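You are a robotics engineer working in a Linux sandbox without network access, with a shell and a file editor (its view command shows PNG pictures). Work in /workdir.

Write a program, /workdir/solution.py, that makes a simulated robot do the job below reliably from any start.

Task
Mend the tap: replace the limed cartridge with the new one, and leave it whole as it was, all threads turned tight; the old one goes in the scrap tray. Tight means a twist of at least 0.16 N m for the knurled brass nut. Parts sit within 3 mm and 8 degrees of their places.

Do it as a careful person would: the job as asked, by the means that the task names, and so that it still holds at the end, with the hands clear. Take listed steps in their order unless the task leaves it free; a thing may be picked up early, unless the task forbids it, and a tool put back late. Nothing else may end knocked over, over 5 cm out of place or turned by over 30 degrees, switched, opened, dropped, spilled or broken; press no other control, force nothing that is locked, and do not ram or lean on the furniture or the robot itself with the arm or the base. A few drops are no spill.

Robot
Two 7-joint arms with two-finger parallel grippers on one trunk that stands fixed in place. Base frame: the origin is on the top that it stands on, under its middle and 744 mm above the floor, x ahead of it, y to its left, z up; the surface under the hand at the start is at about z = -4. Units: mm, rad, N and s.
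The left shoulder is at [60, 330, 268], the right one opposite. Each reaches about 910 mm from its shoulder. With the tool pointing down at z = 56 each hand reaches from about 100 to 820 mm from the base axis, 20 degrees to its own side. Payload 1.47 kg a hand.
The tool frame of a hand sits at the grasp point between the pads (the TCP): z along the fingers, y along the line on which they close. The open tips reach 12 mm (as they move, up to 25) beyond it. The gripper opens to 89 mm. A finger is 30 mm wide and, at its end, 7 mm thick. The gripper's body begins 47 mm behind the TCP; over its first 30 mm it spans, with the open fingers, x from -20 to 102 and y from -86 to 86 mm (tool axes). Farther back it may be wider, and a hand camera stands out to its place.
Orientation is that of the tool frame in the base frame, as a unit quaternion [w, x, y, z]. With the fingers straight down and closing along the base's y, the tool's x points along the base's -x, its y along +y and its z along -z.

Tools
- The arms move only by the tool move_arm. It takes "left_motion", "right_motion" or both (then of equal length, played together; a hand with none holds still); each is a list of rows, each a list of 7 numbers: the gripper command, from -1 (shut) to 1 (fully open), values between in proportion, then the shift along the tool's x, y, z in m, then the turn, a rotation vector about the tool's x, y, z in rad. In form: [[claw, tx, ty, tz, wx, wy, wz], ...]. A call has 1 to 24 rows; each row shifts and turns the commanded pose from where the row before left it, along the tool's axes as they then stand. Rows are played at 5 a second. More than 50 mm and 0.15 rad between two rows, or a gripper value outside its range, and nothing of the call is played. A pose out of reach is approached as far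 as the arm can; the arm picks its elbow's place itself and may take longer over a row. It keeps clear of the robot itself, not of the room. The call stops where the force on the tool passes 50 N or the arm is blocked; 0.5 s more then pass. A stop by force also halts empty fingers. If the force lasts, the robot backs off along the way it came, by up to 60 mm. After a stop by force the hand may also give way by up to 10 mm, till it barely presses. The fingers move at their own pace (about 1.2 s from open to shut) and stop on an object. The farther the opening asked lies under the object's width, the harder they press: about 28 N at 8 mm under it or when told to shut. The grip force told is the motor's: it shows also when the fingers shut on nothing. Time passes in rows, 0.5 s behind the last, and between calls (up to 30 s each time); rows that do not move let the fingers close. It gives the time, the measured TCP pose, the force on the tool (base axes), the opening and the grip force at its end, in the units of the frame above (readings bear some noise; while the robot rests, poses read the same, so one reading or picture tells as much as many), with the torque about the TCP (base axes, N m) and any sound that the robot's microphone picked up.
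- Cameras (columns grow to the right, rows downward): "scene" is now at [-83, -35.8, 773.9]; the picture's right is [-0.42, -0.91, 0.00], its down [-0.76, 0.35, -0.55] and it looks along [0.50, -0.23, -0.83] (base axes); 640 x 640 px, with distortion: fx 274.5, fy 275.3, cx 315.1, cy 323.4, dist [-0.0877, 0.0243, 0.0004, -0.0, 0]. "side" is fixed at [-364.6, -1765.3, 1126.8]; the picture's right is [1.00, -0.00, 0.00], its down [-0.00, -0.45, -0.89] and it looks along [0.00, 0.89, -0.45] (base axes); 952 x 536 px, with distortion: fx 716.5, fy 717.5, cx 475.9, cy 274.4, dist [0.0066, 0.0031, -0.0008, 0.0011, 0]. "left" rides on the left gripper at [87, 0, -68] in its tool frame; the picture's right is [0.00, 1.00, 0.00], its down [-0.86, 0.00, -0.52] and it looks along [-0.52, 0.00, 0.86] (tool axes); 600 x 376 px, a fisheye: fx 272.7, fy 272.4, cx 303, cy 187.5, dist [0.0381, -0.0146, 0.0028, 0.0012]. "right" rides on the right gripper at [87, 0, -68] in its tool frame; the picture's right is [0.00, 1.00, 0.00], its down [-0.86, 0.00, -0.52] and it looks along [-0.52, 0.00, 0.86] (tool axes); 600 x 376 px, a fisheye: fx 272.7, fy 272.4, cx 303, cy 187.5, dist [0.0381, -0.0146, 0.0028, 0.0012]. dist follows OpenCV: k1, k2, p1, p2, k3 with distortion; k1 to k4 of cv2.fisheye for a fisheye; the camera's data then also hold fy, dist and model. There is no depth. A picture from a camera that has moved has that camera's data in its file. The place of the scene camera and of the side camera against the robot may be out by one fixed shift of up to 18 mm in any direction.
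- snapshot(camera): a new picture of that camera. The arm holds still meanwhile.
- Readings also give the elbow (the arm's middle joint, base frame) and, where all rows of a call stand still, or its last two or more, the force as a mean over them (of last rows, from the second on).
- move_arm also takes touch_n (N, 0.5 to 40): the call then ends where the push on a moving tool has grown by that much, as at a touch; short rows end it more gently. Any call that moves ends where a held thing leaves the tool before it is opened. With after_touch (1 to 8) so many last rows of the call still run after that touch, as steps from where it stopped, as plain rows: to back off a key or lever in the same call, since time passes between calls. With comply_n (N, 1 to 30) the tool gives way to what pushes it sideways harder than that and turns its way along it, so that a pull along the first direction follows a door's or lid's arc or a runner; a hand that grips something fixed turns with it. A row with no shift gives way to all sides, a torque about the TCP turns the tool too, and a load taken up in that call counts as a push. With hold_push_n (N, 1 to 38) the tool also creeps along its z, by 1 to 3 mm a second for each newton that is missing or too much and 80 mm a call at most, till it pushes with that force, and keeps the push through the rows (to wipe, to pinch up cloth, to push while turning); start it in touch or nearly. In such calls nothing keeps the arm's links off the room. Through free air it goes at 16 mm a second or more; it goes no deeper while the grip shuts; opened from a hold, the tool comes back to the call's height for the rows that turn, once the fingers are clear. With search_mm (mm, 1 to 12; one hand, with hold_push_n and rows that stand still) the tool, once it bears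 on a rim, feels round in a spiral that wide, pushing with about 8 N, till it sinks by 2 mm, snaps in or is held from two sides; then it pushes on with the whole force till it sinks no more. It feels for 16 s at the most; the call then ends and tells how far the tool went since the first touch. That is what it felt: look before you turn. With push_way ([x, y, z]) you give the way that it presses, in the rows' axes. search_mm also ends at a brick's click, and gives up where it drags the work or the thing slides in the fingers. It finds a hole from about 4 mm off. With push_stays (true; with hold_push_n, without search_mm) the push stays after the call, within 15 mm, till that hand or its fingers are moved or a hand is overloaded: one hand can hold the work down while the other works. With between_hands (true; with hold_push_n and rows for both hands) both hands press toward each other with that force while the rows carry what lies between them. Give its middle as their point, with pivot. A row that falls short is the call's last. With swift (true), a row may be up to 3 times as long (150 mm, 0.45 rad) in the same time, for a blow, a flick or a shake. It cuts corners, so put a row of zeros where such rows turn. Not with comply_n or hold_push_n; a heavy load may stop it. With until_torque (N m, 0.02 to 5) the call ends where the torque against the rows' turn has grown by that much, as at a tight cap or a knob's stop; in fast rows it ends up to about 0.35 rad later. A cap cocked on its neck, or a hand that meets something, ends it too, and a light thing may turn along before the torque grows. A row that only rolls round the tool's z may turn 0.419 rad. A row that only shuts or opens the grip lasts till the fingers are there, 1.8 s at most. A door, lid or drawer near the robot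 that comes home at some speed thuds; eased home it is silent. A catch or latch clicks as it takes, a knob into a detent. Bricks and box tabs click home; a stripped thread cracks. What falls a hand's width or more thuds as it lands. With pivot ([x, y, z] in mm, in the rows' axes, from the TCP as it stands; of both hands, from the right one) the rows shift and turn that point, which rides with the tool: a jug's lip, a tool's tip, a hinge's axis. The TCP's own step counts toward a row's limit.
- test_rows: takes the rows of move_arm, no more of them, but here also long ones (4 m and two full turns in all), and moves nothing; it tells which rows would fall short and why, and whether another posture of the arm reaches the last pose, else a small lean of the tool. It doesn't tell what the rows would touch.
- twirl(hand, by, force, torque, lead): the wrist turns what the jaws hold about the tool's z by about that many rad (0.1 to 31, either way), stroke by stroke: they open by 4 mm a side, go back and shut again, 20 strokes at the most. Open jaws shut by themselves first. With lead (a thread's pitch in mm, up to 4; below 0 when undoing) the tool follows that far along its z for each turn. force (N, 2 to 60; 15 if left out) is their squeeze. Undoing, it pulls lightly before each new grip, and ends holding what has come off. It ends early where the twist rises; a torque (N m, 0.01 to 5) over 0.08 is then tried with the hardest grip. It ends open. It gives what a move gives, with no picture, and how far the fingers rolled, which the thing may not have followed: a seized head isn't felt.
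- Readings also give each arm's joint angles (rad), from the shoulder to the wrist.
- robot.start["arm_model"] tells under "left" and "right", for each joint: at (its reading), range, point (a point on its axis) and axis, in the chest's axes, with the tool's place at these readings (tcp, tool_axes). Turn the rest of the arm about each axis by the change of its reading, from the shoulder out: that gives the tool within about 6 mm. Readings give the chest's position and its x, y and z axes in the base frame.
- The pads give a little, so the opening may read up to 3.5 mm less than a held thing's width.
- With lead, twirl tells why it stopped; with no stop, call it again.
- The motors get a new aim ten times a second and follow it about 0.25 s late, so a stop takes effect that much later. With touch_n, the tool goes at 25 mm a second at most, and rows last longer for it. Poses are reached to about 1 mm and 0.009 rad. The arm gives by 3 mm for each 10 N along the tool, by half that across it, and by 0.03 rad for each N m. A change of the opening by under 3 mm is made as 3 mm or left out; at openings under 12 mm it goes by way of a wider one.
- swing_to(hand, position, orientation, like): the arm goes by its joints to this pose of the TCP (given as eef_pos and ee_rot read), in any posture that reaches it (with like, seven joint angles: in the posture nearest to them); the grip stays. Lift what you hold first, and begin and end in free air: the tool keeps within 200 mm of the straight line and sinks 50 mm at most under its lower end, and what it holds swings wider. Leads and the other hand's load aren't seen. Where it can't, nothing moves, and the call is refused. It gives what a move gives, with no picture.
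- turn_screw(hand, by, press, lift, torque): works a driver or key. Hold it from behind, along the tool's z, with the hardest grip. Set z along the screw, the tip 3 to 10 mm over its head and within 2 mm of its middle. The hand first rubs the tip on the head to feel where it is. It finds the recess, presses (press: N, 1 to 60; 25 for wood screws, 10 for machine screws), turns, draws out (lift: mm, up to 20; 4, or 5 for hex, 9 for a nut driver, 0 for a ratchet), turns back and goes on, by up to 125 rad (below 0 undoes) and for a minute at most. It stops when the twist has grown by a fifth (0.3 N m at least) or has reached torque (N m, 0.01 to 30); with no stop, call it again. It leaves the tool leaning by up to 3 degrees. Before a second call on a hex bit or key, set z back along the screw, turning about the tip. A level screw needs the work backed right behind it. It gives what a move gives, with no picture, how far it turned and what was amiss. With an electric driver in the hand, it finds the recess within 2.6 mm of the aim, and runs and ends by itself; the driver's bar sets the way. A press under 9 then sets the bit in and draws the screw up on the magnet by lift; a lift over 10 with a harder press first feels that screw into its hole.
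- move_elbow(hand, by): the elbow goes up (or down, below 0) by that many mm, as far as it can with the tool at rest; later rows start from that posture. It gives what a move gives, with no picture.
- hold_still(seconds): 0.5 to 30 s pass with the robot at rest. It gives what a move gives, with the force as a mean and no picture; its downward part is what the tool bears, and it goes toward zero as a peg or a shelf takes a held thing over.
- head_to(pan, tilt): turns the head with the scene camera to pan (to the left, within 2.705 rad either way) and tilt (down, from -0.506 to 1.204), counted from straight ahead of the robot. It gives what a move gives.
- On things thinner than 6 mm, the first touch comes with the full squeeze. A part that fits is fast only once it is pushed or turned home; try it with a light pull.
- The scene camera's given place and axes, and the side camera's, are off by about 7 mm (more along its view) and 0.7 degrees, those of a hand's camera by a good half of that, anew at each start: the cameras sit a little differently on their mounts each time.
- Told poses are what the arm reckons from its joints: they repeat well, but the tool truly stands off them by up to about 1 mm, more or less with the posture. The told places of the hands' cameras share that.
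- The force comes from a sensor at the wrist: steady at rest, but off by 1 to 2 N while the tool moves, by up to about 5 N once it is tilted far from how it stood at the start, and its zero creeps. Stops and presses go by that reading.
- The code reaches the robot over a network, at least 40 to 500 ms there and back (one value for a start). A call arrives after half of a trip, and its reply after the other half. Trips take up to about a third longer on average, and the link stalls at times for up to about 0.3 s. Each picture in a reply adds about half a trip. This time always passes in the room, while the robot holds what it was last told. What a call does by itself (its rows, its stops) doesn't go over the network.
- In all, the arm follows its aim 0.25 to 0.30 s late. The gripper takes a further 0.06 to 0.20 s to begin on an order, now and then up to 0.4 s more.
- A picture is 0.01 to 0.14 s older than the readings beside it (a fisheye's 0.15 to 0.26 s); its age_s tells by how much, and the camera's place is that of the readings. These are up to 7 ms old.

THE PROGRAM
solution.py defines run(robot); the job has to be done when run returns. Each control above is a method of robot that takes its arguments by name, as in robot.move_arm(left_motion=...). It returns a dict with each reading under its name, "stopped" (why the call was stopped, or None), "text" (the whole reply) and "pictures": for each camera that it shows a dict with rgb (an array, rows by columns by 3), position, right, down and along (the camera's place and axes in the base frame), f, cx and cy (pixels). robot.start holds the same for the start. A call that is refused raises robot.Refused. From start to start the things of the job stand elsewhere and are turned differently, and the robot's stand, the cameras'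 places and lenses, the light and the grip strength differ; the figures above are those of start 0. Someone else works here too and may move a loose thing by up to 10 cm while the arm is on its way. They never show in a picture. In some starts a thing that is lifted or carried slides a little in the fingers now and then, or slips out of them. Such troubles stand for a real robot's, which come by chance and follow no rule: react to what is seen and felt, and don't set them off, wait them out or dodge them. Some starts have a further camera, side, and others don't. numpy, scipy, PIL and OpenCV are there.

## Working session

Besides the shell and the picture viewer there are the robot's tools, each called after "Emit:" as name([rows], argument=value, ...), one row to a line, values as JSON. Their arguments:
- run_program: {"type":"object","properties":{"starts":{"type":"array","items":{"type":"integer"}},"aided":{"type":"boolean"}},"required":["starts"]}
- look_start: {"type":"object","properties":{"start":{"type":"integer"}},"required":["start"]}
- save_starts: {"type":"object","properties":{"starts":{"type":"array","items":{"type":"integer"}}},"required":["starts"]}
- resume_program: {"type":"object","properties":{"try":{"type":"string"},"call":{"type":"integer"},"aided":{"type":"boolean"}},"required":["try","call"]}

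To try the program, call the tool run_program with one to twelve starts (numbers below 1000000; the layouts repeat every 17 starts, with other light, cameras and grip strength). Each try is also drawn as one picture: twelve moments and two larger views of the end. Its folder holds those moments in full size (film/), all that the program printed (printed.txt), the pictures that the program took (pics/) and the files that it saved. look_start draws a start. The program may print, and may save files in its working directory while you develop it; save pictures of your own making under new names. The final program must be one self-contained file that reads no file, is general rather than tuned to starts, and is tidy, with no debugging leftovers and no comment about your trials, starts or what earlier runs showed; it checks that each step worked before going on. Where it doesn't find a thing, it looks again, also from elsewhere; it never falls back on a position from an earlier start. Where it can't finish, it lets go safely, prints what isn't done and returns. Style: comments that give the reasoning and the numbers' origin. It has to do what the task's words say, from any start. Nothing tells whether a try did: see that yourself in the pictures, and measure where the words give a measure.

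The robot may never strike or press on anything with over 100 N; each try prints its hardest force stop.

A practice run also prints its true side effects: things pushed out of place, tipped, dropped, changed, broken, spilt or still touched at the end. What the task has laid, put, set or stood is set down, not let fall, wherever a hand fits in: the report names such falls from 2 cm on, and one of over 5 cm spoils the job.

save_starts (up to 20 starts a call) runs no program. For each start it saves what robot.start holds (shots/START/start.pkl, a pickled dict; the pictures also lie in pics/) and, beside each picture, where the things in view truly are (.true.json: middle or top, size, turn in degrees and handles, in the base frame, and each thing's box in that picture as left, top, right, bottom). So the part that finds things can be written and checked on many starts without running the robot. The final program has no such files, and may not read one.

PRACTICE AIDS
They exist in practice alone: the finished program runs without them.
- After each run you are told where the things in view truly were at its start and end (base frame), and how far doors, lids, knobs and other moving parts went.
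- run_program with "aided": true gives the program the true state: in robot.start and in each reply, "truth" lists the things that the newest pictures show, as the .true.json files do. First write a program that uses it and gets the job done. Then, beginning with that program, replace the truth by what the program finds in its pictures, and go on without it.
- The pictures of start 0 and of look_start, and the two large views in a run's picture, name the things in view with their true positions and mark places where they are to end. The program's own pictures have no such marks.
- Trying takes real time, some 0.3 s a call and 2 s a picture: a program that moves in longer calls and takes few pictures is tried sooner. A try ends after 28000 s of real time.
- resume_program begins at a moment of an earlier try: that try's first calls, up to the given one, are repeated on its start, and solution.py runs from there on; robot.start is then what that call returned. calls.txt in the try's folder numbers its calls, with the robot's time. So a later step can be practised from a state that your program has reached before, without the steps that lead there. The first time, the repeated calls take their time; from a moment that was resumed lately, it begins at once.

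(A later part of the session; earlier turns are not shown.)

```bash
cd /workdir && cat dev/build.sh && wc -l dev/p*.py && cat dev/p3.py
```

```text
#!/bin/bash
cd /workdir
if [ "$1" = final ]; then cat dev/p0.py dev/p1a.py dev/p1b.py dev/p2.py dev/p3.py | grep -v '#D$' > solution.py
else cat dev/p0.py dev/p1a.py dev/p1b.py dev/p2.py dev/p3.py dev/dbg.py "$@" > solution.py; fi
python -c "import solution; solution.Bench()"; python -m pyflakes solution.py 2>/dev/null; wc -l solution.py
  319 dev/p0.py
  153 dev/p1a.py
  192 dev/p1b.py
  300 dev/p2.py
  642 dev/p3.py
 1606 total
# ---------------------------------------------------------------- the job

SEEN = 0.42          # likeness from which a thing counts as found; its surroundings reach about 0.35
CONFIRMED = 0.34     # enough where it is expected or nothing else is; bare mat reaches about 0.15
LEAD = 2.0           # of the nut's thread
STROKE = 4.4         # of the wrist's last joint, which ends at 3.05 rad either way
TIGHT = 0.26         # N m: well over the 0.16 asked for, and under the 0.3 that undoing takes


class Job:
    def __init__(self, robot):
        self.rig, self.bench = Rig(robot), Bench()
        self.hand, self.other = Hand(self.rig, "left"), Hand(self.rig, "right")
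        self.mount = np.zeros(6)   # how the working hand's camera is off its told pose
        self.lever_way = None      # where the lever pointed at the start
        self.rescues = []          # poses in which a fallen part was reached for
        self.missed = []           # things that a look did not show at their places

    # ------------------------------------------------------------ moving about

    def rest(self, hand):
        """Ahead of its own shoulder the hand is clear of the work and of the room beside it."""
        pos = np.array([310.0, 430.0 * hand.sign, 380.0])
        hand.go(pos, down(hand.easy_yaw(pos) + np.clip(hand.twist(), -2.2, 2.2)), within=40)

    def over_tap(self, height):
        return self.bench.tap + UP * height

    def tap_axes(self, twist):
        return down(self.hand.easy_yaw(self.bench.tap) + twist)

    def lever_axes(self):
        """Tool axes over the tap with the jaws beside the lever's arm."""
        twist = wrap(self.bench.lever.way - self.hand.easy_yaw(self.bench.tap))
        return self.tap_axes(min(twist, wrap(twist + np.pi), key=abs))

    def way_over(self, pos, axes):
        """Poses that lead straight up and then across to over a place, with all above the tap."""
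        hand, bench = self.hand, self.bench
        # Turned while it leans far, the tool would wind up the wrist; so it goes across upright.
        first, last = (down(yaw_of(end)) if end[2, 2] > -0.88 else end for end in (hand.axes, axes))
        points = np.vstack([hand_points(hand.opening)] + ([hand.load_points()] if hand.load else []))
        hanging = -min((points @ frame[2]).min() for frame in (hand.axes, first, last, axes))
        tap_top = hand.load.meets if hand.load in (bench.limed, bench.new) else STEM_TOP
        perched = [part.points[:, 2].max() for part in bench.things if part.at is not None]
        clearance = 28 if hand.load else 14   # a load may slide down by the length of the pads
        height = max([bench.tap[2] + tap_top] + perched) + clearance + hanging
        here, there = (flat(end) + UP * max(height, end[2]) for end in (hand.pos, pos))
        way = [(hand.pos, hand.axes), (here, hand.axes), (here, first), (there, last), (there, axes)]
        return [pose for before, pose in zip(way, way[1:-1])
                if min(apart(before, pose), apart(pose, way[-1])) > 3] + way[-1:]

    def go_over(self, pos, axes, within=5.0):
        """With a load at half pace, so that it wouldn't fly far if it slipped."""
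        hand = self.hand
        *way, end = self.way_over(pos, axes)
        pace = 25 if hand.load else 45
        for pose in way:
            hand.go(*pose, step=0.6 * pace, within=max(within, 5))
        hand.play(hand.rows([end], pace))
        if hand.wound_up():
            self.unwind(end, pace)
        if apart((hand.pos, hand.axes), end) > within:
            hand.go(*end, step=pace, within=within)

    def unwind(self, pose, pace):
        """A detour along the board: a wound-up arm falls short, and its low elbow may sweep the leaflet."""
        hand, (pos, axes) = self.hand, pose
        print('UNWIND', hand.read("joint angles"), hand.pos) #D
        upright, height = down(yaw_of(axes)), self.bench.local(pos)[2] + 20
        spots = self.bench.place([[0, left, height] for left in range(-300, 301, 20)])
        hand.go(min(spots, key=lambda spot: abs(hand.span(spot) - UPRIGHT) + 0.1 * norm(spot - pos)),
                upright, pace, within=40)
        with suppress(Trouble):   # if the swing is refused, the job goes on as it is
            hand.unwind()
        print('UNWOUND', hand.read("joint angles"), hand.pos) #D
        hand.go(pos, upright, pace, within=40)

    def reachable(self, poses, complaint, failed=()):
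        """The first of the poses that the arm can get to and away from, and is near none that failed."""
        for pose in poses:
            pos, axes = pose[:2]
            back = pos - axes[:, 2] * 70
            in_and_out = [(point, axes) for point in (pos, back, back + UP * 110)]
            if all(apart(pose, old) > 11 for old in failed):
                if self.hand.can_reach(self.way_over(pos, axes) + in_and_out):
                    return pose
                failed = [*failed, pose]
        raise Trouble(complaint)

    # ------------------------------------------------------------ looking

    def look(self):
        hand = self.hand
        solids = finger_points(hand.opening) + ([hand.load_points()] if hand.load else [])
        in_front = [hand.pos + points @ hand.axes.T for points in solids]
        return View(self.rig.picture(hand.side), self.mount, in_front)

    def look_from(self, point, twist):
        """A view with the hand as near a point as its reach allows."""
        hand = self.hand
        span = hand.span(point)
        point = point + level(hand.easy_yaw(point)) * (span - np.clip(span, NEAR - 20, FAR - 40))
        if not hand.load:
            hand.grip(OPEN)
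        self.go_over(point, down(hand.easy_yaw(point) + twist), within=40)
        return self.look()

    def look_around(self, point):
        """Views of a point from four sides, with the hand over the board, clear of leaflet and trunk."""
        point = self.bench.place(np.clip(self.bench.local(point), [-70, -200, 195], [110, 200, 195]))
        side = np.copysign(1, self.hand.twist())
        return [self.look_from(point, side * twist) for twist in (2.0, 0.7, -0.6, -1.9)]

    def locate_tap(self):
        """Calibrate the camera on the mat's rim; the lever then shows the tap's axis and its front."""
        bench, lever = self.bench, self.bench.lever
        bench.tap, facing, self.mount, fitted = calibrate(bench.bare, bench.tap, bench.facing)
        merit, lever.at, lever.axes = bench.spot_on_tap(bench.bare, lever, reach=TAP_OFF + 5)
        print('CAL', bench.tap, facing, self.mount, fitted, merit, lever.at) #D
        bench.tap[:2] = lever.at[:2]
        bench.facing = facing if np.cos(lever.way - facing) < 0 else facing + np.pi
        return fitted > 250 and merit > CONFIRMED   # about 600 points of the rim are in view

    def measure_tap(self):
        """Choose the hand, and let it see and feel where the tap is. False if it isn't there."""
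        bench = self.bench
        ends = bench.place([[0, -170, 0], [0, 170, 0]])
        self.hand, self.other = sorted((self.hand, self.other), key=lambda hand: hand.span(ends).max())
        hand = self.hand
        self.rest(self.other)
        # Only views from different places and heights tell a turn of the camera on its mount
        # from a shift, and from a turn of the board.
        side = np.copysign(1, hand.twist())
        bench.bare = [self.look_from(bench.place([0, left, height]), side * twist) for left, height, twist
                      in ((0, 330, 2.0), (0, 205, 0.7), (140, 280, 0.2), (-140, 280, -0.6), (0, 205, -1.9))]
        if not self.locate_tap():
            return False
        # They can't tell its height on the mount from the board's: that takes a touch on the lever.
        hand.grip(0)
        top = bench.lever.height + tip_reach(0)
        hand.go(bench.lever.at + UP * (top + 30), self.lever_axes())
        felt = hand.touch_down(55)
        bench.tap[2] = hand.pos[2] - top - bench.lever.seat
        hand.shift(UP * (14 if felt else 55))
        return felt and self.locate_tap()

    def survey(self):
        """Find the mat by the head's camera, at need with arms aside and head turned; then all else."""
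        bench, views = self.bench, []
        for pan in (None, 0.0, 0.7, -0.7):
            if pan is not None:
                self.rest(self.hand)
                self.rest(self.other)
                self.rig.do("head_to", pan=pan, tilt=0.95)
            views.append(View(self.rig.picture("scene")))
            green_share, bench.tap, bench.facing = find_mat(views)
            if green_share > 0.55 and self.measure_tap():
                break
        else:
            raise Trouble("the tap is not to be seen on its board")
        self.lever_way = bench.lever.way
        for part in (bench.lever, bench.cover, bench.nut, bench.ring, bench.limed):
            part.at = self.over_tap(part.seat)
        for thing in (bench.tray, bench.new):
            if not self.recognise(thing, bench.bare, bench.tap):
                self.find(thing, bench.tap)

    def recognise(self, thing, views, around):
        merit, foot, axes = self.bench.sighting(views, thing, around)
        self.hand.seen('SIGHT', thing, merit, foot, axes) #D
        found = merit > (CONFIRMED if self.bench.lies_free(thing, foot[None], 30) else SEEN)
        if found:
            thing.at, thing.axes = foot, axes
        return found

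    def find(self, thing, around):
        """Seek a thing around a point, then from both ends of the board; from afar, look again closely."""
        for point in (around, *self.bench.place([[0, 170, 0], [0, -170, 0]])):
            if self.recognise(thing, self.look_around(point), point):
                near = norm(flat(thing.at - point)) < 90
                if near or self.recognise(thing, self.look_around(thing.at), thing.at):
                    return
        raise Trouble(f"the {thing.name} is nowhere to be seen")

    def still_there(self, thing, view):
        """Whether a loose thing lies about as it did; if so, its place is brought up to date."""
        merit, foot, axes = self.bench.spot([view], thing, thing.axes, thing.middle, reach=8, swing=0.3)
        self.hand.seen('still', thing, merit, foot, axes) #D
        # Chrome that mirrors the mat is faint in a single view, so less is asked after each miss.
        if merit < CONFIRMED * 0.8 ** self.missed.count(thing):
            self.missed.append(thing)
            return False
        thing.at, thing.axes = foot, axes
        return True

    def way_is_free(self, view, points):
        """Whether the mat is bare under points; if not, something was moved, and all is looked at anew."""
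        bench = self.bench
        if bench.is_bare(view, points):
            return True
        print('RETRY not bare') #D
        here = self.hand.pos
        views = self.look_around(here)
        for thing in bench.things:
            # Things are moved by 100 mm at most.
            if thing.at is not None and not bench.on_tap(thing.at) and norm(flat(thing.at - here)) < 200:
                self.recognise(thing, views, here)
        return False

    # ------------------------------------------------------------ taking off the tap

    def seize(self, part, axes, height=None):
        """Grip a part on the tap. Giving way then centres the hand along the jaws' line."""
        hand = self.hand
        pos = self.over_tap(self.bench.local(part.at)[2] + part.hold if height is None else height)
        if abs(hand.opening - part.gape) > 4:
            hand.grip(part.gape)
        if norm(hand.pos - pos) > 25:
            self.go_over(self.over_tap(182), axes)
        elif norm(hand.axes - axes) > 0.1:
            hand.go(hand.pos, axes)
        hand.creep(pos, axes)
        hand.tare()
        hand.take(part, part.width)
        hand.relax()
        jaws = flat(hand.axes[:, 1])
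        self.bench.tap += jaws * ((hand.pos - self.bench.tap) @ jaws)

    def pop_off(self, part):
        """The lever and the cover snap on and let go at a pull just under the tap's weight."""
        hand = self.hand
        if part is self.bench.lever:
            self.seize(part, self.lever_axes())
        else:
            # Two grips at right angles tell the tap's axis by feel, better than the camera does.
            side = np.copysign(1, hand.twist())
            self.seize(part, self.tap_axes(side * 1.2))
            hand.release()
            self.seize(part, self.tap_axes(side * (1.2 - np.pi / 2)))
        hand.shift(UP * 9)   # past the snap, with the arm's give
        hand.say('POP', part, 'body') #D

    def unscrew(self, nut):
        """Its thread is three turns long, which takes five strokes."""
        hand = self.hand
        rise = LEAD * STROKE / (2 * np.pi)
        for stroke in range(9):
            self.seize(nut, self.tap_axes(-STROKE / 2), nut.seat + nut.hold + min(stroke * rise, 6))
            hand.roll(STROKE, rise)
            # A trial lift takes 5 N on the thread and only the nut's weight off it.
            hand.shift(UP * 3)
            hand.say('stroke', nut) #D
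            if hand.force[2] > -2.5:
                hand.shift(UP * 3)
                if hand.force[2] > -2.5:
                    return
            hand.relax()
            hand.release()
            hand.roll(-STROKE)
        raise Trouble("the nut does not come off its thread")

    def twist_out(self, cartridge):
        """Its seal holds more than the tap weighs, but slides at a light pull while it is turned."""
        hand = self.hand
        # First half way, which bares more of its body for the grip that carries it.
        for goal in (cartridge.seat + 10, cartridge.meets + 3):
            if hand.load:
                hand.release()
            foot = self.bench.local(cartridge.at)[2]
            tips = max(foot + cartridge.tips, cartridge.meets + 2)   # over the tap's neck
            self.seize(cartridge, self.tap_axes(-1.8), tips + tip_reach(cartridge.width))
            end, way = hand.pos[2] + goal - foot, 1
            for _ in range(30):
                if hand.pos[2] > end:
                    break
                way = -np.sign(hand.twist()) if abs(hand.twist()) > 1.7 else way
                # The rise keeps the pull at 11 N; the tap weighs 14 N or more.
                hand.roll(0.5 * way, np.clip(0.4 * (hand.force[2] + 11), -2, 3), step=0.17)
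                hand.say('twist', cartridge, 'body') #D
            else:
                raise Trouble(f"the {cartridge.name} does not come out")
            hand.relax()

    def lift_clear(self):
< truncated lines 297-326 >
...hand.creep(pos + UP * 12, axes)
        if not hand.touch_down(90, step=2):
            raise Trouble(f"the {part.name} found nothing to stand on")
        hand.say('down', part) #D
        hand.release()
        hand.go(hand.pos - axes[:, 2] * (part.height - part.tips + 25), step=20, within=15)

    def park(self, part):
        """Set a part down on the mat, at a place that a look shows to be free."""
        hand, bench = self.hand, self.bench
        for last_choice in (False, False, True):
            pos, axes = self.reachable(bench.parking_poses(hand, self.other),
                                       f"there is no room on the mat for the {part.name}")
            bench.used.append(flat(pos) + UP * bench.tap[2])
            self.go_over(pos, axes)
            points = np.vstack([hand.load_points(), *finger_points(part.gape)])
            if last_choice or self.way_is_free(self.look(), pos + points @ axes.T):
                break
        self.set_down(pos, axes)

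    def tray_pose(self):
        """The tool's pose for setting its load in the tray; at the ends of the arm's reach it leans."""
        hand, tray = self.hand, self.bench.tray.at
        span, out = hand.span(tray), hand.easy_yaw(tray) + np.pi
        nearer = np.clip(np.clip(span, NEAR + 30, FAR - 30) - span, -9, 9)
        # The wrist is about 330 mm over the load's foot.
        axes = down(out + np.pi, np.arcsin((span + nearer - np.clip(span + nearer, NEAR, FAR)) / 330))
        return hand.pos_to_set(tray + level(out) * nearer + UP * 4, axes), axes

    def scrap(self, part):
        bench = self.bench
        self.go_over(*self.tray_pose())
        if not self.still_there(bench.tray, self.look()):
            self.find(bench.tray, bench.tray.at)
        self.go_over(*self.tray_pose())
        self.set_down(*self.tray_pose())
        part.axes = part.rests[0]
        if not self.seen_scrapped():
            raise Trouble(f"the {part.name} is not in the tray")

    def put_away(self, part):
        (self.scrap if part is self.bench.limed else self.park)(part)

    def seen_scrapped(self):
        """Look whether the limed cartridge is in the tray; either of them may have been moved."""
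        bench = self.bench
        view = self.look_from(bench.tray.at + UP * 200, 0)
        for thing in (bench.tray, bench.limed):
            if not self.still_there(thing, view):
                self.find(thing, thing.at)
        return self.scrapped(bench.limed)

    def grip_yaws(self, part):
        """Yaws for gripping a standing part: if there is room, two at right angles, which centre it."""
        hand, bench = self.hand, self.bench
        if part is bench.lever:
            def ease(side):
                twists = wrap(side + np.array([part.way - hand.easy_yaw(part.at),
                                               self.lever_way - hand.easy_yaw(bench.tap)]))
                return min(bench.grip_room(part, part.at, [part.way + side])[0], 8) - 8 * abs(twists).max()
            return [part.way + max((0, np.pi), key=ease)]
        yaws = hand.yaws(part.at)
        rooms = bench.grip_room(part, part.at, yaws)
        pairs = np.minimum(rooms[:-8], rooms[8:])
        best = np.argmax(np.minimum(pairs, 25) - 0.1 * abs(np.arange(15) - 7))
        return [yaws[best], yaws[best + 8]] if pairs[best] > 4 else [yaws[np.argmax(rooms)]]

    def pick_up(self, part):
        """Grip a standing part as it is to go on, after a look from above and one at the last moment."""
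        hand = self.hand
        tip = turn(np.cross(UP, part.axes[:, 2]))
        fingers = np.vstack(finger_points(part.gape)) - UP * part.hold
        for looked_anew in (False, True):
            axes = tip @ down(self.grip_yaws(part)[0])
            hand.grip(part.gape)
            self.go_over(part.at, axes)
            view = self.look()
            if not self.still_there(part, view):
                raise Trouble(f"the {part.name} is not where it was")
            if looked_anew or self.way_is_free(view, part.at + fingers @ axes.T):
                break
        hand.creep(part.at - axes[:, 2] * (part.height + tip_reach(part.gape) + 25), axes)
        if not self.still_there(part, self.look()):
            raise Trouble(f"the {part.name} is not where it was")
        pos = part.at - axes[:, 2] * part.hold
        for yaw in self.grip_yaws(part):
            if hand.load:
                hand.release()
            axes = tip @ down(yaw)
            hand.go(pos + axes[:, 2] * ((hand.pos - pos) @ axes[:, 2]), axes)
            hand.creep(pos, axes)
            hand.take(part, part.width)

    def rescue(self, part):
        """Move a fallen part to a free place, and turn it toward upright as far as one grip can."""
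        hand = self.hand
        pos, axes, width = self.reachable(self.bench.rescue_poses(hand, part),
                                          f"the hand can't get at the {part.name}", self.rescues)
        self.rescues.append((pos, axes))
        hand.grip(width + GAPE)
        self.go_over(pos, axes)
        hand.creep(pos, axes)
        hand.tare()
        hand.take(part, width)
        hand.relax()
        self.lift_clear()
        self.put_away(part)

    # ------------------------------------------------------------ putting on the tap

    def ease_in(self, limit, spin=0.0):
        """Push in small steps and give way sideways, up to a force. True if the part went on."""
        hand = self.hand
        start = hand.pos[2]
        for _ in range(14):
            if hand.force[2] > limit or hand.pos[2] < start - 4:
                break
            push = flat(hand.force) * hand.GIVE - UP * 1.3
            hand.play([hand.row(hand.axes.T @ push, UP * spin)])
            hand.say('  ease') #D
        return hand.pos[2] < start - 4

    def feed_on(self, part, axes):
        """Lower a part onto the tap till it rests near its seat; where it catches, try beside."""
        hand = self.hand
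        home = self.over_tap(part.seat + part.hold)
        self.go_over(home, axes, within=1.0)
        hand.say('over', part) #D
        hand.touch_down(hand.pos[2] - self.over_tap(part.meets + 8 + part.hold)[2], step=3)
        # The parts have about 1 mm of play, so these cover 3 mm to all sides.
        around = [level(angle) * radius for radius, count in ((1.3, 4), (2.5, 8))
                  for angle in np.arange(count) * 2 * np.pi / count]
        for offset in [np.zeros(3)] + around:
            hand.go(flat(home + axes @ offset) + UP * hand.pos[2], axes, within=0.5)
            hand.tare()
            for _ in range(4):
                hand.shift(UP * (home[2] - 2 - hand.pos[2]), 1.2, touch_n=2.5)
                hand.say(f'TOUCH {part.name} gap {hand.pos[2] - home[2]:.1f} off {offset.round(1)}', part) #D
                # Seal, thread and snaps begin within 13 mm of the seat; rims are 19 mm or more over it.
                if hand.pos[2] < home[2] + 13:
                    return
                if part is self.bench.new:   # its seal takes a firm push and a turn
                    if self.ease_in(12, 0.1):
                        return
                    break
                if not self.ease_in(4):
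                    break
            hand.relax()
            hand.shift(UP * 2.5)
        raise Trouble(f"the {part.name} does not go onto the tap")

    def press_home(self, part):
        """Let go, press on the part's top with the fingertips, and tell by the height if it is home."""
        hand = self.hand
        hand.relax()
        hand.release()
        home = self.over_tap(part.seat + part.height + tip_reach(part.straddle))
        above = 32 if part is self.bench.new else 14   # more than it may still stand proud
        hand.go(home + UP * above, step=15, within=0.8)
        hand.grip(part.straddle)
        if not hand.touch_down(above + 4):
            raise Trouble(f"the {part.name} is not to be felt on the tap")
        for _ in range(30):
            if hand.force[2] > part.push - 1 or "snap" in self.rig.reading["text"]:
                break
            hand.shift(flat(hand.force) * 0.1 - UP * min(2.5, 0.4 * (part.push - hand.force[2]) + 0.3))
        proud = hand.pos[2] - home[2]
        hand.say(f'HOME {part.name} {proud:.1f}', part) #D
        hand.relax()
        hand.go(self.over_tap(190), step=20)
        if not -4 < proud < 2:   # 3 mm are allowed, less 1 mm for the arm's error
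            raise Trouble(f"the {part.name} sits {proud:.1f} mm off its place")

    def screw_on(self, nut):
        """Long strokes till it turns stiffly, then small steps till the wrist reads the twist for tight."""
        hand = self.hand
        rise = LEAD * STROKE / (2 * np.pi)
        for stroke in range(1, 10):
            hand.shift(-UP * 1.0)
            stiff = not hand.roll(-STROKE, -rise, step=0.2, until_torque=0.12)
            hand.say('screw', nut) #D
            hand.release()
            if stiff:
                break
            hand.roll(STROKE)
            self.seize(nut, self.tap_axes(STROKE / 2), nut.seat + nut.hold + max(6.5 - stroke * rise, 0))
        self.seize(nut, self.tap_axes(max(hand.twist(), -1.0)), nut.seat + nut.hold)
        zero = hand.read("moment")[2]
        for _ in range(30):
            hand.roll(-0.04)
            hand.say('tighten', nut) #D
            if hand.read("moment")[2] - zero >= TIGHT:
                return
        raise Trouble("the nut does not come tight")

    def check_lever(self):
        lever = self.bench.lever
        self.hand.grip(OPEN)
        merit, lever.at, lever.axes = self.bench.spot_on_tap([self.look()], lever)
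        self.hand.seen('AIM', lever, merit, lever.at, lever.axes); print('AIMED', np.degrees(wrap(lever.way - self.lever_way))) #D
        # Five of the eight degrees allowed; the rest is for the camera's error.
        if abs(wrap(lever.way - self.lever_way)) > np.radians(5):
            raise Trouble("the lever does not point as it did")

    def put_on(self, part):
        bench = self.bench
        if part is bench.lever:
            axes = down(yaw_of(turn(UP * self.lever_way) @ self.hand.grasp[1].T))
        else:
            axes = self.tap_axes(STROKE / 2 if part is bench.nut else np.clip(self.hand.twist(), -0.6, 1.5))
        self.feed_on(part, axes)
        if part is bench.nut:
            self.screw_on(part)
        self.press_home(part)
        if part is bench.lever:
            self.check_lever()

    # ------------------------------------------------------------ the steps, and making good

    def let_go(self):
        """After a step has failed: park what the hand still carries, open it and take it up."""
        hand = self.hand
        # Fingers that lost their part take a second to shut.
        self.rig.do("hold_still", seconds=1.5)
        if hand.load and hand.opening < 6:
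            hand.release()
        if hand.load:
            # The part may have slid down in the fingers, so it is taken to hang lower from now on.
            foot, held, _ = hand.grasp
            hand.grasp = (foot - 12 * hand.axes[2], held, hand.opening)
            if self.bench.on_tap(hand.pos):
                self.lift_clear()
            self.put_away(hand.load)
        hand.grip(hand.opening + 8)
        self.go_over(hand.pos, down(yaw_of(hand.axes)), within=40)

    def at_hand(self, part):
        """Whether a part is straight on the tap, or stands free on the mat with room to grip it."""
        bench, upright = self.bench, part.axes[2, 2]   # a cosine; a loose lever's is 0.97
        if bench.on_tap(part.at):
            return upright > 0.99 and norm(flat(part.at - bench.tap)) < 7
        return (upright > 0.9 and bench.lies_free(part, part.points, 3)
                and bench.grip_room(part, part.at, self.grip_yaws(part)).min() > 2)

    def recover(self, part):
        """Find out where a part is, and stand it up on the mat unless it is at hand or done with."""
        self.let_go()
        for _ in range(5):
            self.find(part, part.at)
            if self.scrapped(part) or self.at_hand(part):
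                return
            self.rescue(part)
        raise Trouble(f"the {part.name} does not stand up")

    def scrapped(self, part):
        return part is self.bench.limed and self.bench.in_tray(part.points).all()

    def move(self, part, deliver, tries=7):
        """Take a part from wherever it is and deliver it; if that goes wrong, make good and start over."""
        for number in range(tries):
            try:
                if number:
                    self.recover(part)
                loose = not self.bench.on_tap(part.at)
                if self.scrapped(part) or loose and deliver == self.park:
                    return
                (self.pick_up if loose else self.take_off)(part)
                return deliver(part)
            except Trouble as trouble:
                if number == tries - 1:
                    raise
                print(f"Trying again: {trouble}.")
                self.hand.say('RETRY', part) #D

    def take_out_limed(self):
        limed = self.bench.limed
        try:
            self.move(limed, self.scrap)
        except Trouble as trouble:
            # With the old cartridge out but astray, the tap can still be made whole.
            if self.hand.load or self.bench.on_tap(limed.at):
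                raise
            print(f"Going on although {trouble}.")

    def tidy_up(self):
        if not self.seen_scrapped():
            self.recover(self.bench.limed)
            self.move(self.bench.limed, self.scrap)

    def steps(self):
        bench = self.bench
        outer = [bench.lever, bench.cover, bench.nut, bench.ring]
        return {"find the tap": self.survey,
                **{f"take off the {part.name}": partial(self.move, part, self.park) for part in outer},
                "take out the limed cartridge": self.take_out_limed,
                **{f"put on the {part.name}": partial(self.move, part, self.put_on)
                   for part in [bench.new] + outer[::-1]},
                "see that the limed cartridge is in the tray": self.tidy_up}

    def withdraw(self):
        """Whatever the hand still holds is lowered till it bears, and the hand goes up clear."""
        hand = self.hand
        part, hand.load = hand.load, None
        if part and hand.opening > 6:
            hand.touch_down(250, step=3)
        hand.grip(hand.opening + GAPE)
        hand.go(flat(hand.pos) + UP * max(hand.pos[2], 300), within=60)


def succeeds(step):
    try:
        step()
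    except Trouble as trouble:
        print(f"Stopped: {trouble}.")
        return False
    return True


def run(robot):
    job = Job(robot)
    steps = job.steps()
    undone = list(dropwhile(lambda name: succeeds(steps[name]), steps))
    succeeds(job.withdraw)
    if undone:
        print("Not done:", ", ".join(undone))
    else:
        print("The tap is mended and whole, and the limed cartridge is in the scrap tray.")
    print('\n'*3000) #D
```

```bash
cd /workdir && grep -n -E "cover|UNW|Trying" runs/037_start29/printed.txt | cut -c1-220 | head -80; tail -5 runs/037_start29/calls.txt | cut -c1-200
```

```text
12:take t 81.8 l [374.2, 193.8, 114.4] yaw 88 F [2.8, 0.2, 0.0] M [0.03, 0.03, -0.02] w 54.9  | cover [374.0, 194.0, 104.0] y-143.0 t0 in [-0.2, 0.1, 10.4] []
13:take t 89.5 l [373.9, 194.3, 113.6] yaw 178 F [0.0, 0.3, 0.2] M [0.01, 0.0, 0.0] w 54.9  | cover [374.0, 194.0, 104.0] y-143.0 t0 in [0.1, 0.2, 9.6] []
15:POP t 90.4 l [373.9, 194.3, 122.5] yaw 178 F [0.0, 0.0, -0.4] M [0.04, -0.03, 0.01] w 54.9  | cover [374.0, 194.0, 113.0] y-143.0 t0 in [0.1, 0.3, 9.5] | body [359.0, 214.0, 54.0] y-143.0 t0 in [-15.9, -19.3, 68.4] ['
16:off t 92.6 l [374.4, 195.0, 210.4] yaw 178 F [0.2, 0.2, -0.2] M [0.02, 0.01, 0.0] w 54.9  | cover [375.0, 195.0, 201.0] y-143.0 t0 in [0.6, -0.1, 9.4] | body [359.0, 214.0, 54.0] y-143.0 t0 in [-16.5, -19.3, 156.3] []
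17:down t 104.2 l [602.7, 288.9, 43.5] yaw 164 F [0.0, 0.3, 0.7] M [0.0, -0.02, 0.01] w 54.9  | cover [603.0, 289.0, 34.0] y-156.0 t0 in [0.3, -0.2, 9.5] []
73:UNWIND [ 2.154  1.098 -2.124  2.391  0.86   1.559  1.422] [372.7 194.1 224.9]
74:UNWOUND [ 0.888  0.007 -0.853  1.986  0.003  1.148  1.824] [534.7 313.4 245.5]
93:still cover pic 19 merit 0.74 [604.8, 289.7, 12.1] tilt 0 err [1.9, 0.7, 0.1] truetilt 0
94:still cover pic 20 merit 0.55 [604.2, 289.1, 12.1] tilt 0 err [1.2, 0.1, 0.1] truetilt 0
95:take t 532.3 l [604.7, 288.9, 44.0] yaw 164 F [-0.2, 0.0, 0.4] M [-0.01, -0.05, 0.0] w 54.9  | cover [603.0, 289.0, 34.0] y-156.0 t0 in [-1.6, 0.4, 10.0] []
96:take t 539.2 l [604.4, 288.8, 43.1] yaw -105 F [-0.2, 0.0, 0.4] M [0.02, -0.04, 0.01] w 54.3  | cover [605.0, 289.0, 34.0] y-155.0 t0 in [0.3, 0.5, 9.1] []
97:UNWIND [ 2.414  0.808 -2.218  2.426  0.635  1.325  0.81 ] [373.4 194.8 227.1]
98:UNWOUND [ 0.332  0.009 -0.298  1.974  0.003  1.162  1.002] [534.6 314.1 247. ]
99:over t 553.1 l [374.8, 194.2, 227.6] yaw -124 F [0.0, 0.1, -0.2] M [-0.02, -0.01, 0.01] w 54.3  | cover [375.0, 195.0, 205.0] y-173.0 t0 in [0.8, -0.2, 22.6] []
100:TOUCH cover gap 14.0 off [0. 0. 0.] t 566.5 l [374.1, 194.5, 127.6] yaw -124 F [-0.1, 0.2, 1.3] M [0.03, -0.01, 0.02] w 54.3  | cover [374.0, 195.0, 105.0] y-172.0 t1 in [0.3, -0.4, 22.6] []
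103:TOUCH cover gap 16.3 off [1.3 0.  0. ] t 574.0 l [374.5, 195.2, 129.9] yaw -124 F [1.3, 2.9, 1.1] M [-0.05, 0.03, 0.02] w 54.3  | cover [375.0, 196.0, 108.0] y-172.0 t0 in [0.9, 0.1, 21.9] []
107:TOUCH cover gap 15.5 off [0.  1.3 0. ] t 582.4 l [374.5, 194.1, 129.1] yaw -124 F [-0.9, -0.7, 0.3] M [0.06, 0.07, 0.01] w 54.0  | cover [375.0, 194.0, 107.0] y-171.0 t1 in [0.1, 0.4, 22.1] []
111:TOUCH cover gap 15.8 off [-1.3  0.   0. ] t 590.1 l [374.0, 193.4, 129.4] yaw -124 F [-1.1, -0.7, -0.6] M [0.0, -0.06, 0.0] w 54.0  | cover [374.0, 194.0, 107.0] y-171.0 t1 in [0.4, -0.4, 22.4] []
116:TOUCH cover gap 16.5 off [-0.  -1.3  0. ] t 598.6 l [372.9, 194.9, 130.1] yaw -124 F [-0.4, 0.9, 0.2] M [-0.04, -0.09, 0.03] w 54.0  | cover [373.0, 195.0, 108.0] y-171.0 t1 in [0.2, -0.0, 22.1] []
122:TOUCH cover gap 15.9 off [2.5 0.  0. ] t 609.4 l [374.4, 195.9, 129.5] yaw -124 F [4.2, 6.9, -0.9] M [-0.02, -0.05, 0.0] w 54.0  | cover [375.0, 196.0, 107.0] y-171.0 t1 in [0.4, 0.5, 22.5] []
127:TOUCH cover gap 14.0 off [1.8 1.8 0. ] t 619.4 l [375.0, 195.4, 127.6] yaw -124 F [6.0, 2.1, 0.9] M [-0.03, 0.01, 0.0] w 54.0  | cover [375.0, 196.0, 105.0] y-171.0 t1 in [0.4, -0.3, 22.6] []
130:TOUCH cover gap 14.1 off [0.  2.5 0. ] t 628.1 l [375.7, 194.1, 127.7] yaw -125 F [3.8, -7.0, 1.1] M [0.03, -0.01, 0.0] w 54.0  | cover [376.0, 195.0, 105.0] y-171.0 t1 in [0.9, -0.1, 22.7] []
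133:TOUCH cover gap 15.6 off [-1.8  1.8  0. ] t 636.5 l [375.1, 193.1, 129.2] yaw -124 F [-1.2, -10.5, -2.2] M [0.07, -0.01, 0.01] w 54.0  | cover [375.0, 194.0, 107.0] y-170.0 t1 in [0.7, -0.6, 22.2] []
138:TOUCH cover gap 14.8 off [-2.5  0.   0. ] t 646.7 l [373.9, 192.5, 128.4] yaw -124 F [-4.8, -5.7, -1.4] M [0.03, -0.11, 0.01] w 54.0  | cover [374.0, 193.0, 106.0] y-170.0 t2 in [0.4, -0.3, 22.4] []
143:TOUCH cover gap 16.4 off [-1.8 -1.8  0. ] t 656.7 l [372.7, 193.1, 130.0] yaw -124 F [-9.2, 1.9, -1.7] M [-0.02, -0.06, 0.01] w 54.0  | cover [373.0, 193.0, 108.0] y-170.0 t2 in [0.1, 0.1, 22.0] []
149:TOUCH cover gap 14.1 off [-0.  -2.5  0. ] t 666.1 l [373.1, 194.0, 127.7] yaw -124 F [-4.0, 7.3, -1.5] M [-0.11, -0.13, 0.01] w 54.0  | cover [373.0, 194.0, 105.0] y-170.0 t1 in [0.0, -0.2, 22.7] []
154:TOUCH cover gap 14.5 off [ 1.8 -1.8  0. ] t 676.3 l [373.4, 195.5, 128.1] yaw -125 F [1.6, 8.7, -0.4] M [-0.13, -0.09, 0.01] w 53.6  | cover [374.0, 196.0, 106.0] y-170.0 t2 in [0.7, 0.1, 22.1] []
158:Trying again: the cover does not go onto the tap.
159:RETRY t 681.9 l [373.0, 197.2, 129.2] yaw -125 F [1.1, 2.4, -1.4] M [-0.34, -0.1, 0.01] w 53.6  | cover [373.0, 197.0, 107.0] y-170.0 t2 in [-0.1, -0.2, 22.2] []
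160:off t 686.4 l [372.6, 200.2, 241.1] yaw -124 F [0.7, 12.0, -0.4] M [-0.06, -0.04, 0.01] w 53.6  | cover [373.0, 200.0, 219.0] y-170.0 t2 in [0.0, 0.4, 22.1] | body [359.0, 215.0, 54.0] y-143.0 t0 in [4.0, -20.3, 187.
161:down t 697.2 l [602.6, 289.6, 57.2] yaw -116 F [-0.2, 0.0, 0.6] M [-0.04, -0.05, 0.01] w 53.6  | cover [603.0, 290.0, 34.0] y-162.0 t1 in [0.5, 0.1, 23.2] []
162:SIGHT cover pic 25 merit 0.69 [603.3, 289.7, 12.0] tilt 0 err [0.3, -0.3, 0.0] truetilt 0
163:still cover pic 26 merit 0.74 [603.8, 289.6, 12.0] tilt 0 err [0.8, -0.4, 0.0] truetilt 0
164:still cover pic 27 merit 0.62 [603.3, 289.8, 12.0] tilt 0 err [0.3, -0.2, 0.0] truetilt 0
165:take t 732.2 l [603.6, 289.3, 44.4] yaw 164 F [-0.2, 0.4, 2.3] M [-0.09, -0.04, 0.02] w 55.2  | cover [603.0, 290.0, 34.0] y-161.0 t0 in [-0.8, -0.5, 10.4] []
166:take t 741.6 l [603.8, 290.3, 43.9] yaw -106 F [-0.2, 0.1, 0.4] M [-0.05, -0.03, 0.01] w 55.2  | cover [603.0, 290.0, 34.0] y-161.0 t0 in [-0.5, -0.6, 9.9] []
167:over t 748.2 l [374.0, 195.3, 229.5] yaw -125 F [-0.1, 0.0, -0.1] M [-0.03, -0.03, 0.01] w 55.2  | cover [373.0, 194.0, 219.0] y179.0 t1 in [-1.6, -0.2, 10.5] []
168:TOUCH cover gap 38.7 off [0. 0. 0.] t 757.3 l [373.7, 194.9, 152.3] yaw -125 F [0.0, 0.3, -0.2] M [-0.04, -0.08, 0.01] w 55.2  | cover [373.0, 194.0, 142.0] y179.0 t0 in [-1.1, -0.0, 10.3] []
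174:TOUCH cover gap 1.7 off [0. 0. 0.] t 768.2 l [374.2, 195.0, 115.3] yaw -125 F [0.6, 0.3, 1.1] M [-0.01, -0.04, 0.01] w 55.2  | cover [374.0, 194.0, 105.0] y179.0 t0 in [-0.9, 0.4, 10.3] []
176:HOME cover -1.0 t 781.5 l [375.5, 193.4, 149.8] yaw -125 F [-2.7, 1.1, 17.4] M [0.0, 0.1, 0.02] w 36.4  | cover [374.0, 195.0, 104.0] y179.0 t0 in [0.4, -2.3, 45.8] ['heard: snap']
566 833.6 s move_arm
567 833.7 s snapshot
568 835.5 s move_arm
569 835.5 s snapshot
570 836.7 s move_arm
```

```bash
cd /workdir && cat dev/p0.py
```

```text
"""Mend the tap: swap its limed cartridge for the new one and put it together again.

The hand that reaches the board best does all the work. Its camera, calibrated on the rim of the
board's mat, finds loose things; the tap's axis, the seats and the nut's tightness are felt.
Lever, cover, nut and ring come off and wait on the mat; they go back on in the reverse order.
A part that slips or is moved is sought, stood up if it fell, and taken again.

Lengths are in mm, angles in rad, forces in N. Heights on the tap count from the board's top.
Figures of the robot are from its data sheet; those of tap, board and tray are their measured sizes.
"""
from contextlib import suppress
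from dataclasses import dataclass, field
from functools import partial
from itertools import dropwhile, product

import cv2
import numpy as np
from numpy.linalg import norm
from scipy.optimize import least_squares
from scipy.spatial.transform import Rotation

UP = np.array([0.0, 0.0, 1.0])
OPEN = 88.7          # the gripper's widest opening
GAPE = 18.0          # fingers pass a part 9 mm off on each side, three times the camera's error
WRIST = 247.0        # from the TCP back to the wrist's middle joint
NEAR = 270.0         # the least level distance from the shoulder at which that joint moves freely
FAR = 680.0          # and the greatest
UPRIGHT = 480.0      # with the hand this far from the shoulder, the upper arm stands upright


class Trouble(Exception):
    """A step that did not work out."""


# ---------------------------------------------------------------- geometry

def turn(vector):
    return Rotation.from_rotvec(vector).as_matrix()


def rotvec(matrix):
    return Rotation.from_matrix(matrix).as_rotvec()


def unit(vector):
    return vector / (norm(vector, axis=-1, keepdims=True) + 1e-9)


def wrap(angle):
    return (angle + np.pi) % (2 * np.pi) - np.pi


def heading(vector):
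    return np.arctan2(vector[1], vector[0])


def level(angle):
    return np.stack([np.cos(angle), np.sin(angle), 0 * angle], -1)


def flat(vector):
    return np.asarray(vector) * [1.0, 1.0, 0.0]


def lean(toward, angle):
    """The turn that tips an upright thing toward a heading."""
    return turn(level(toward + np.pi / 2) * angle)


def down(yaw, pitch=0.0):
    """Tool axes with the fingers down and the hand camera looking toward yaw; a pitch raises the camera."""
    return lean(yaw, pitch) @ turn(UP * yaw) @ np.diag([-1.0, 1.0, -1.0])


def yaw_of(axes):
    """Inverse of down(); a lean of the tool is left out."""
    return np.arctan2(-axes[1, 0] - axes[0, 1], axes[1, 1] - axes[0, 0])


def apart(pose, other):
    """How far two poses of the tool differ, at the TCP or 60 mm from it."""
    return max(norm(pose[0] - other[0]), 60 * norm(rotvec(pose[1].T @ other[1])))


def tip_reach(opening):
    """How far the tips stand beyond the TCP: they swing on 55 mm links, from 12 mm to 25 mm."""
    return np.sqrt(55.0 ** 2 - (opening / 2 - 8.9) ** 2) - 30.0


def hand_points(opening):
    """Points, 25 mm apart at most, that fill the gripper and the wrist, in the tool's axes."""
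    half, tip = opening / 2, tip_reach(opening)
    boxes = [((-15, 15), (half, half + 7), (tip, tip)),              # fingertip
             ((-15, 15), (half, half + 14), (tip - 38, tip - 20)),   # finger
             ((-18, 18), (half + 10, half + 40), (-47, -18)),        # its links
             ((-30, 38), (0, 56), (-150, -55)),                      # body
             ((45, 102), (0, 25), (-97, -47)),                       # camera
             ((-60, -60), (0, 30), (-110, -75)),                     # box opposite the camera
             ((-48, 48), (0, 48), (-290, -170))]                     # wrist
    points = np.array([point for box in boxes for point in product(
        *(np.linspace(a, b, int(np.ceil((b - a) / 25)) + 1) for a, b in box))])
    return np.vstack([points, points * [1, -1, 1]])


def closing_points(width):
    """Those of a hand that is open around a part, and those of one that is shut on it."""
    return np.unique(np.vstack([hand_points(min(width + GAPE, OPEN)), hand_points(width)]), axis=0)


def finger_points(opening):
    """Those of hand_points() that the hand's own camera sees, for each finger."""
    return [side[(side[:, 2] >= -47) & (side[:, 0] < 20)] for side in np.split(hand_points(opening), 2)]


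# ---------------------------------------------------------------- the arms

class Rig:
    """The robot and its newest readings."""

    def __init__(self, robot):
        self.robot, self.reading = robot, robot.start

    def ask(self, control, **arguments):
        try:
            return getattr(self.robot, control)(**arguments)
        except self.robot.Refused as refusal:
            raise Trouble(f"the robot refused {control}: {refusal}") from None

    def do(self, control, **arguments):
        self.reading = self.ask(control, **arguments)

    def picture(self, camera):
        return self.ask("snapshot", camera=camera)["pictures"][camera]


class Hand:
    GIVE = np.array([0.15, 0.15, 0.3])   # mm per N with the tool down, from the data sheet

    def __init__(self, rig, side):
        self.rig, self.side = rig, side
        self.sign = 1 if side == "left" else -1
        self.shoulder = np.array([60.0, 330.0 * self.sign, 268.0])
        self.claw, self.zero = 1.0, np.zeros(3)
        self.load = None     # the part in the fingers
        self.grasp = None    # its foot and its axes in the tool's axes, and the opening on it

    def read(self, name):
        return np.array(self.rig.reading[f"{self.side}_{name}"], float)

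    @property
    def pos(self):
        return self.read("eef_pos")

    @property
    def axes(self):
        return Rotation.from_quat(np.roll(self.read("ee_rot"), -1)).as_matrix()

    @property
    def force(self):
        return self.read("wrist_force") - self.zero

    @property
    def opening(self):
        return float(self.read("grip_width"))

    def tare(self):
        self.zero = self.read("wrist_force")

    def span(self, point):
        """Level distance of a point from the shoulder."""
        return norm(flat(point - self.shoulder), axis=-1)

    def easy_yaw(self, point):
        """The yaw at which the last joint is in the middle of its range over this point."""
        return heading(self.shoulder - point)

    def yaws(self, point):
        """The yaws that the last joint allows over a point, eight to a quarter turn."""
        return self.easy_yaw(point) + np.arange(-11, 12) * np.pi / 16

    def twist(self, pos=None, axes=None):
        """About how far the last joint is from the middle of its range, now or at a pose."""
        if pos is not None:
            return wrap(yaw_of(axes) - self.easy_yaw(pos))
        joint = self.sign * self.read("joint angles")[6]
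        return joint + wrap(self.twist(self.pos, self.axes) - joint)

    def suits(self, pos, axes):
        """Whether the arm is at ease in a low pose: the wrist in reach, ahead of the trunk, and bent.

        Leaning toward the shoulder by about 0.7 rad for each metre of span, the tool lines up with
        the forearm; the joints then swing round and the tool strays from its path.
        """
        wrist = pos - WRIST * axes[:, 2]
        toward = -axes[:, 2] @ level(self.easy_yaw(pos))
        return (NEAR - 40 < self.span(wrist) < FAR + 20 and wrist[0] > 130
                and toward < self.span(pos) / 2000)

    def wound_up(self):
        """Whether the upper arm has rolled by near a quarter turn, which swings the elbow out and down."""
        return abs(self.read("joint angles")[2]) > 1.3

    def unwind(self):
        """With the upper arm upright, the first joint can take over the third's turn while the tool rests."""
        self.rig.do("move_elbow", hand=self.side, by=300)
        like = self.read("joint angles")
        like[[0, 2]] = like[0] + like[2], 0
        self.rig.do("swing_to", hand=self.side, position=self.pos.tolist(),
                    orientation=self.read("ee_rot").tolist(), like=like.tolist())

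    def rows(self, poses, step=45.0, swing=0.14):
        """Rows, within their limits of 50 mm and 0.15 rad, along straight lines through poses.

        The tool turns the way that its last joint can, which need not be the shorter one.
        """
        pos, axes, twist, rows = self.pos, self.axes, self.twist(), []
        for goal, goal_axes in poses:
            spin = (self.twist(goal, goal_axes) - twist
                    + wrap(self.easy_yaw(goal) - self.easy_yaw(pos)))
            tilt = rotvec(axes.T @ turn(-spin * UP) @ goal_axes)
            count = int(max(norm(goal - pos) / step, (abs(spin) + norm(tilt)) / swing)) + 1
            frames = [turn(UP * spin * t) @ axes @ turn(tilt * t)
                      for t in np.linspace(0, 1, count + 1)]
            rows += [self.row(a.T @ (goal - pos) / count, rotvec(a.T @ b))
                     for a, b in zip(frames, frames[1:])]
            pos, axes, twist = goal, goal_axes, self.twist(goal, goal_axes)
        return rows

    def row(self, shift=(0, 0, 0), spin=(0, 0, 0)):
        return [self.claw, *(float(s) / 1000 for s in shift), *map(float, spin)]

    def play(self, rows, **options):
        """Play rows; False if a stop that was asked for ended them. A load is checked each time."""
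        for first in range(0, len(rows), 24):
            self.rig.do("move_arm", **{f"{self.side}_motion": rows[first:first + 24]}, **options)
            why = self.rig.reading["stopped"] or ""
            # Empty fingers get this stop too, on leaving a part that they pressed on.
            left = "left the tool" in why
            if self.load and (left or self.opening < self.grasp[2] - 3):
                raise Trouble(f"the {self.load.name} slipped in the fingers")
            if why and not (options or left):
                raise Trouble(f"the {self.side} arm was stopped: {why}")
            if why:
                return False
        return True

    def can_reach(self, poses):
        reply = self.rig.ask("test_rows", **{f"{self.side}_motion": self.rows(poses, 250, 0.6)[:24]})
        return "every row is in reach" in reply["text"]

    def go(self, pos, axes=None, step=45.0, within=3.0):
        """Move through free air. A pose out of reach raises no stop, so the arrival is checked."""
        axes = self.axes if axes is None else axes
        for _ in range(3):
            self.play(self.rows([(pos, axes)], step))
            miss = apart((self.pos, self.axes), (pos, axes))
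            if miss < within:
                return
        if miss > max(within, 3.0):
            raise Trouble(f"the {self.side} arm does not reach {pos.round()}")

    def creep(self, pos, axes):
        """Move where something might be in the way: slowly, and no farther than a light touch."""
        if not self.play(self.rows([(pos, axes)], 10), touch_n=7):   # a tilted sensor is off by up to 5 N
            self.shift(-self.axes[:, 2] * 12)
            raise Trouble("the hand met something on its way")
        if norm(self.pos - pos) > 0.8:
            self.go(pos, axes, within=0.8)

    def shift(self, by, step=45.0, **options):
        count = int(norm(by) / step) + 1
        return self.play([self.row(self.axes.T @ by / count)] * count, **options)

    def roll(self, angle, rise=0.0, step=0.4, **options):
        """Turn about the tool's own axis, anticlockwise as seen from above."""
        count = int(abs(angle) / step) + 1
        return self.play([self.row(-UP * rise / count, -UP * angle / count)] * count, **options)

    def grip(self, opening):
        claw = float(np.clip(opening / OPEN * 2 - 1, -1, 1))
        if claw != self.claw:
            self.claw = claw
            self.play([self.row()])

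    def take(self, part, width):
        """Shut the fingers on a part, which from then on rides with the hand."""
        self.grip(0)
        self.say('take', part) #D
        if abs(self.opening - width) > 5:   # the pads give by up to 3.5 mm
            raise Trouble(f"the fingers did not get hold of the {part.name}")
        self.grasp = ((part.at - self.pos) @ self.axes, self.axes.T @ part.axes, self.opening)
        self.load, part.at = part, None

    def release(self):
        part, self.load = self.load, None
        part.at, part.axes = self.pos + self.axes @ self.grasp[0], self.axes @ self.grasp[1]
        self.grip(self.grasp[2] + GAPE)

    def load_points(self):
        return self.grasp[0] + self.load.shape.points @ self.grasp[1].T

    def pos_to_set(self, place, axes):
        """Where the TCP is when, with these tool axes, the load rests on a place."""
        foot, held, _ = self.grasp
        middle = axes @ (foot + held @ self.load.shape.middle)
        return place - flat(middle) - UP * (self.load_points() @ axes[2]).min()

    def touch_down(self, depth, step=1.5):
        """Sink till something bears; short rows keep the force after the stop's delay low."""
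        self.tare()
        return not self.shift(-UP * depth, step, touch_n=2.5)   # a moving sensor is off by up to 2 N

    def relax(self):
        """Give way till the arm no longer strains against what it holds."""
        for _ in range(3):
            if norm(self.force) > 1.5:
                self.shift(self.force * self.GIVE)
```

```bash
cd /workdir && grep -h "^TOUCH" runs/03[0-7]_*/printed.txt runs/02[5-9]_*/printed.txt | sed -E 's/^TOUCH (.*) gap (-?[0-9.]+) .*/\1,\2/' | python -c "
import sys,collections
d=collections.defaultdict(collections.Counter)
for l in sys.stdin:
    n,g=l.strip().rsplit(',',1); d[n][round(float(g))]+=1
for n in d: print(n, sorted(d[n].items()))
"; grep -h "^AIMED" runs/03[0-7]_*/printed.txt | awk '{printf "%.1f ", $2}'; echo; grep -h "^AIM lever" runs/03[0-7]_*/printed.txt | awk '{printf "%s ", $NF}'; sed -n 295,330p dev/p3.py
```

```text
new cartridge [(17, 3), (18, 1), (19, 4), (20, 7), (21, 6), (22, 2), (23, 2), (28, 2), (32, 1), (34, 1), (38, 10), (39, 1)]
ring [(-2, 1), (-1, 3), (0, 15), (1, 9), (6, 1), (20, 2), (21, 1)]
nut [(2, 1), (4, 1), (6, 18), (7, 1), (8, 3), (9, 2), (10, 2), (11, 1)]
cover [(0, 1), (1, 6), (2, 15), (3, 2), (4, 1), (10, 1), (11, 1), (14, 5), (15, 1), (16, 7), (23, 4), (24, 5), (25, 2), (26, 2), (30, 1), (34, 1), (35, 2), (39, 2), (40, 2)]
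lever [(0, 1), (1, 14), (2, 8), (3, 4), (16, 2)]
-0.4 -0.6 -0.5 -3.8 -0.2 1.1 0.1 3.8 1.2 3.4 0.4 -2.3 -0.1 -1.3 3.5 
0.2 -0.3 0.5 -0.6 -0.3 0.1 0.2 0.2 -1.0 -0.2 -0.2 0.5 -0.5 -1.0 0.3         hand.say('off', part, 'body') #D

    def take_off(self, part):
        bench = self.bench
        if part in (bench.lever, bench.cover):
            self.pop_off(part)
        elif part is bench.nut:
            self.unscrew(part)
        elif part is bench.ring:
            self.seize(part, self.tap_axes(np.clip(self.hand.twist(), -1.5, 1.5)))
        else:
            self.twist_out(part)
        self.lift_clear()

    # ------------------------------------------------------------ setting down and picking up

    def set_down(self, pos, axes):
        """From over the place, and gently from the height of the tallest loose thing on."""
        hand, part = self.hand, self.hand.load
        hand.go(pos + UP * 85, axes, step=25)
        hand.creep(pos + UP * 12, axes)
        if not hand.touch_down(90, step=2):
            raise Trouble(f"the {part.name} found nothing to stand on")
        hand.say('down', part) #D
        hand.release()
        hand.go(hand.pos - axes[:, 2] * (part.height - part.tips + 25), step=20, within=15)

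    def park(self, part):
        """Set a part down on the mat, at a place that a look shows to be free."""
        hand, bench = self.hand, self.bench
        for last_choice in (False, False, True):
            pos, axes = self.reachable(bench.parking_poses(hand, self.other),
                                       f"there is no room on the mat for the {part.name}")
            bench.used.append(flat(pos) + UP * bench.tap[2])
            self.go_over(pos, axes)
            points = np.vstack([hand.load_points(), *finger_points(part.gape)])
```

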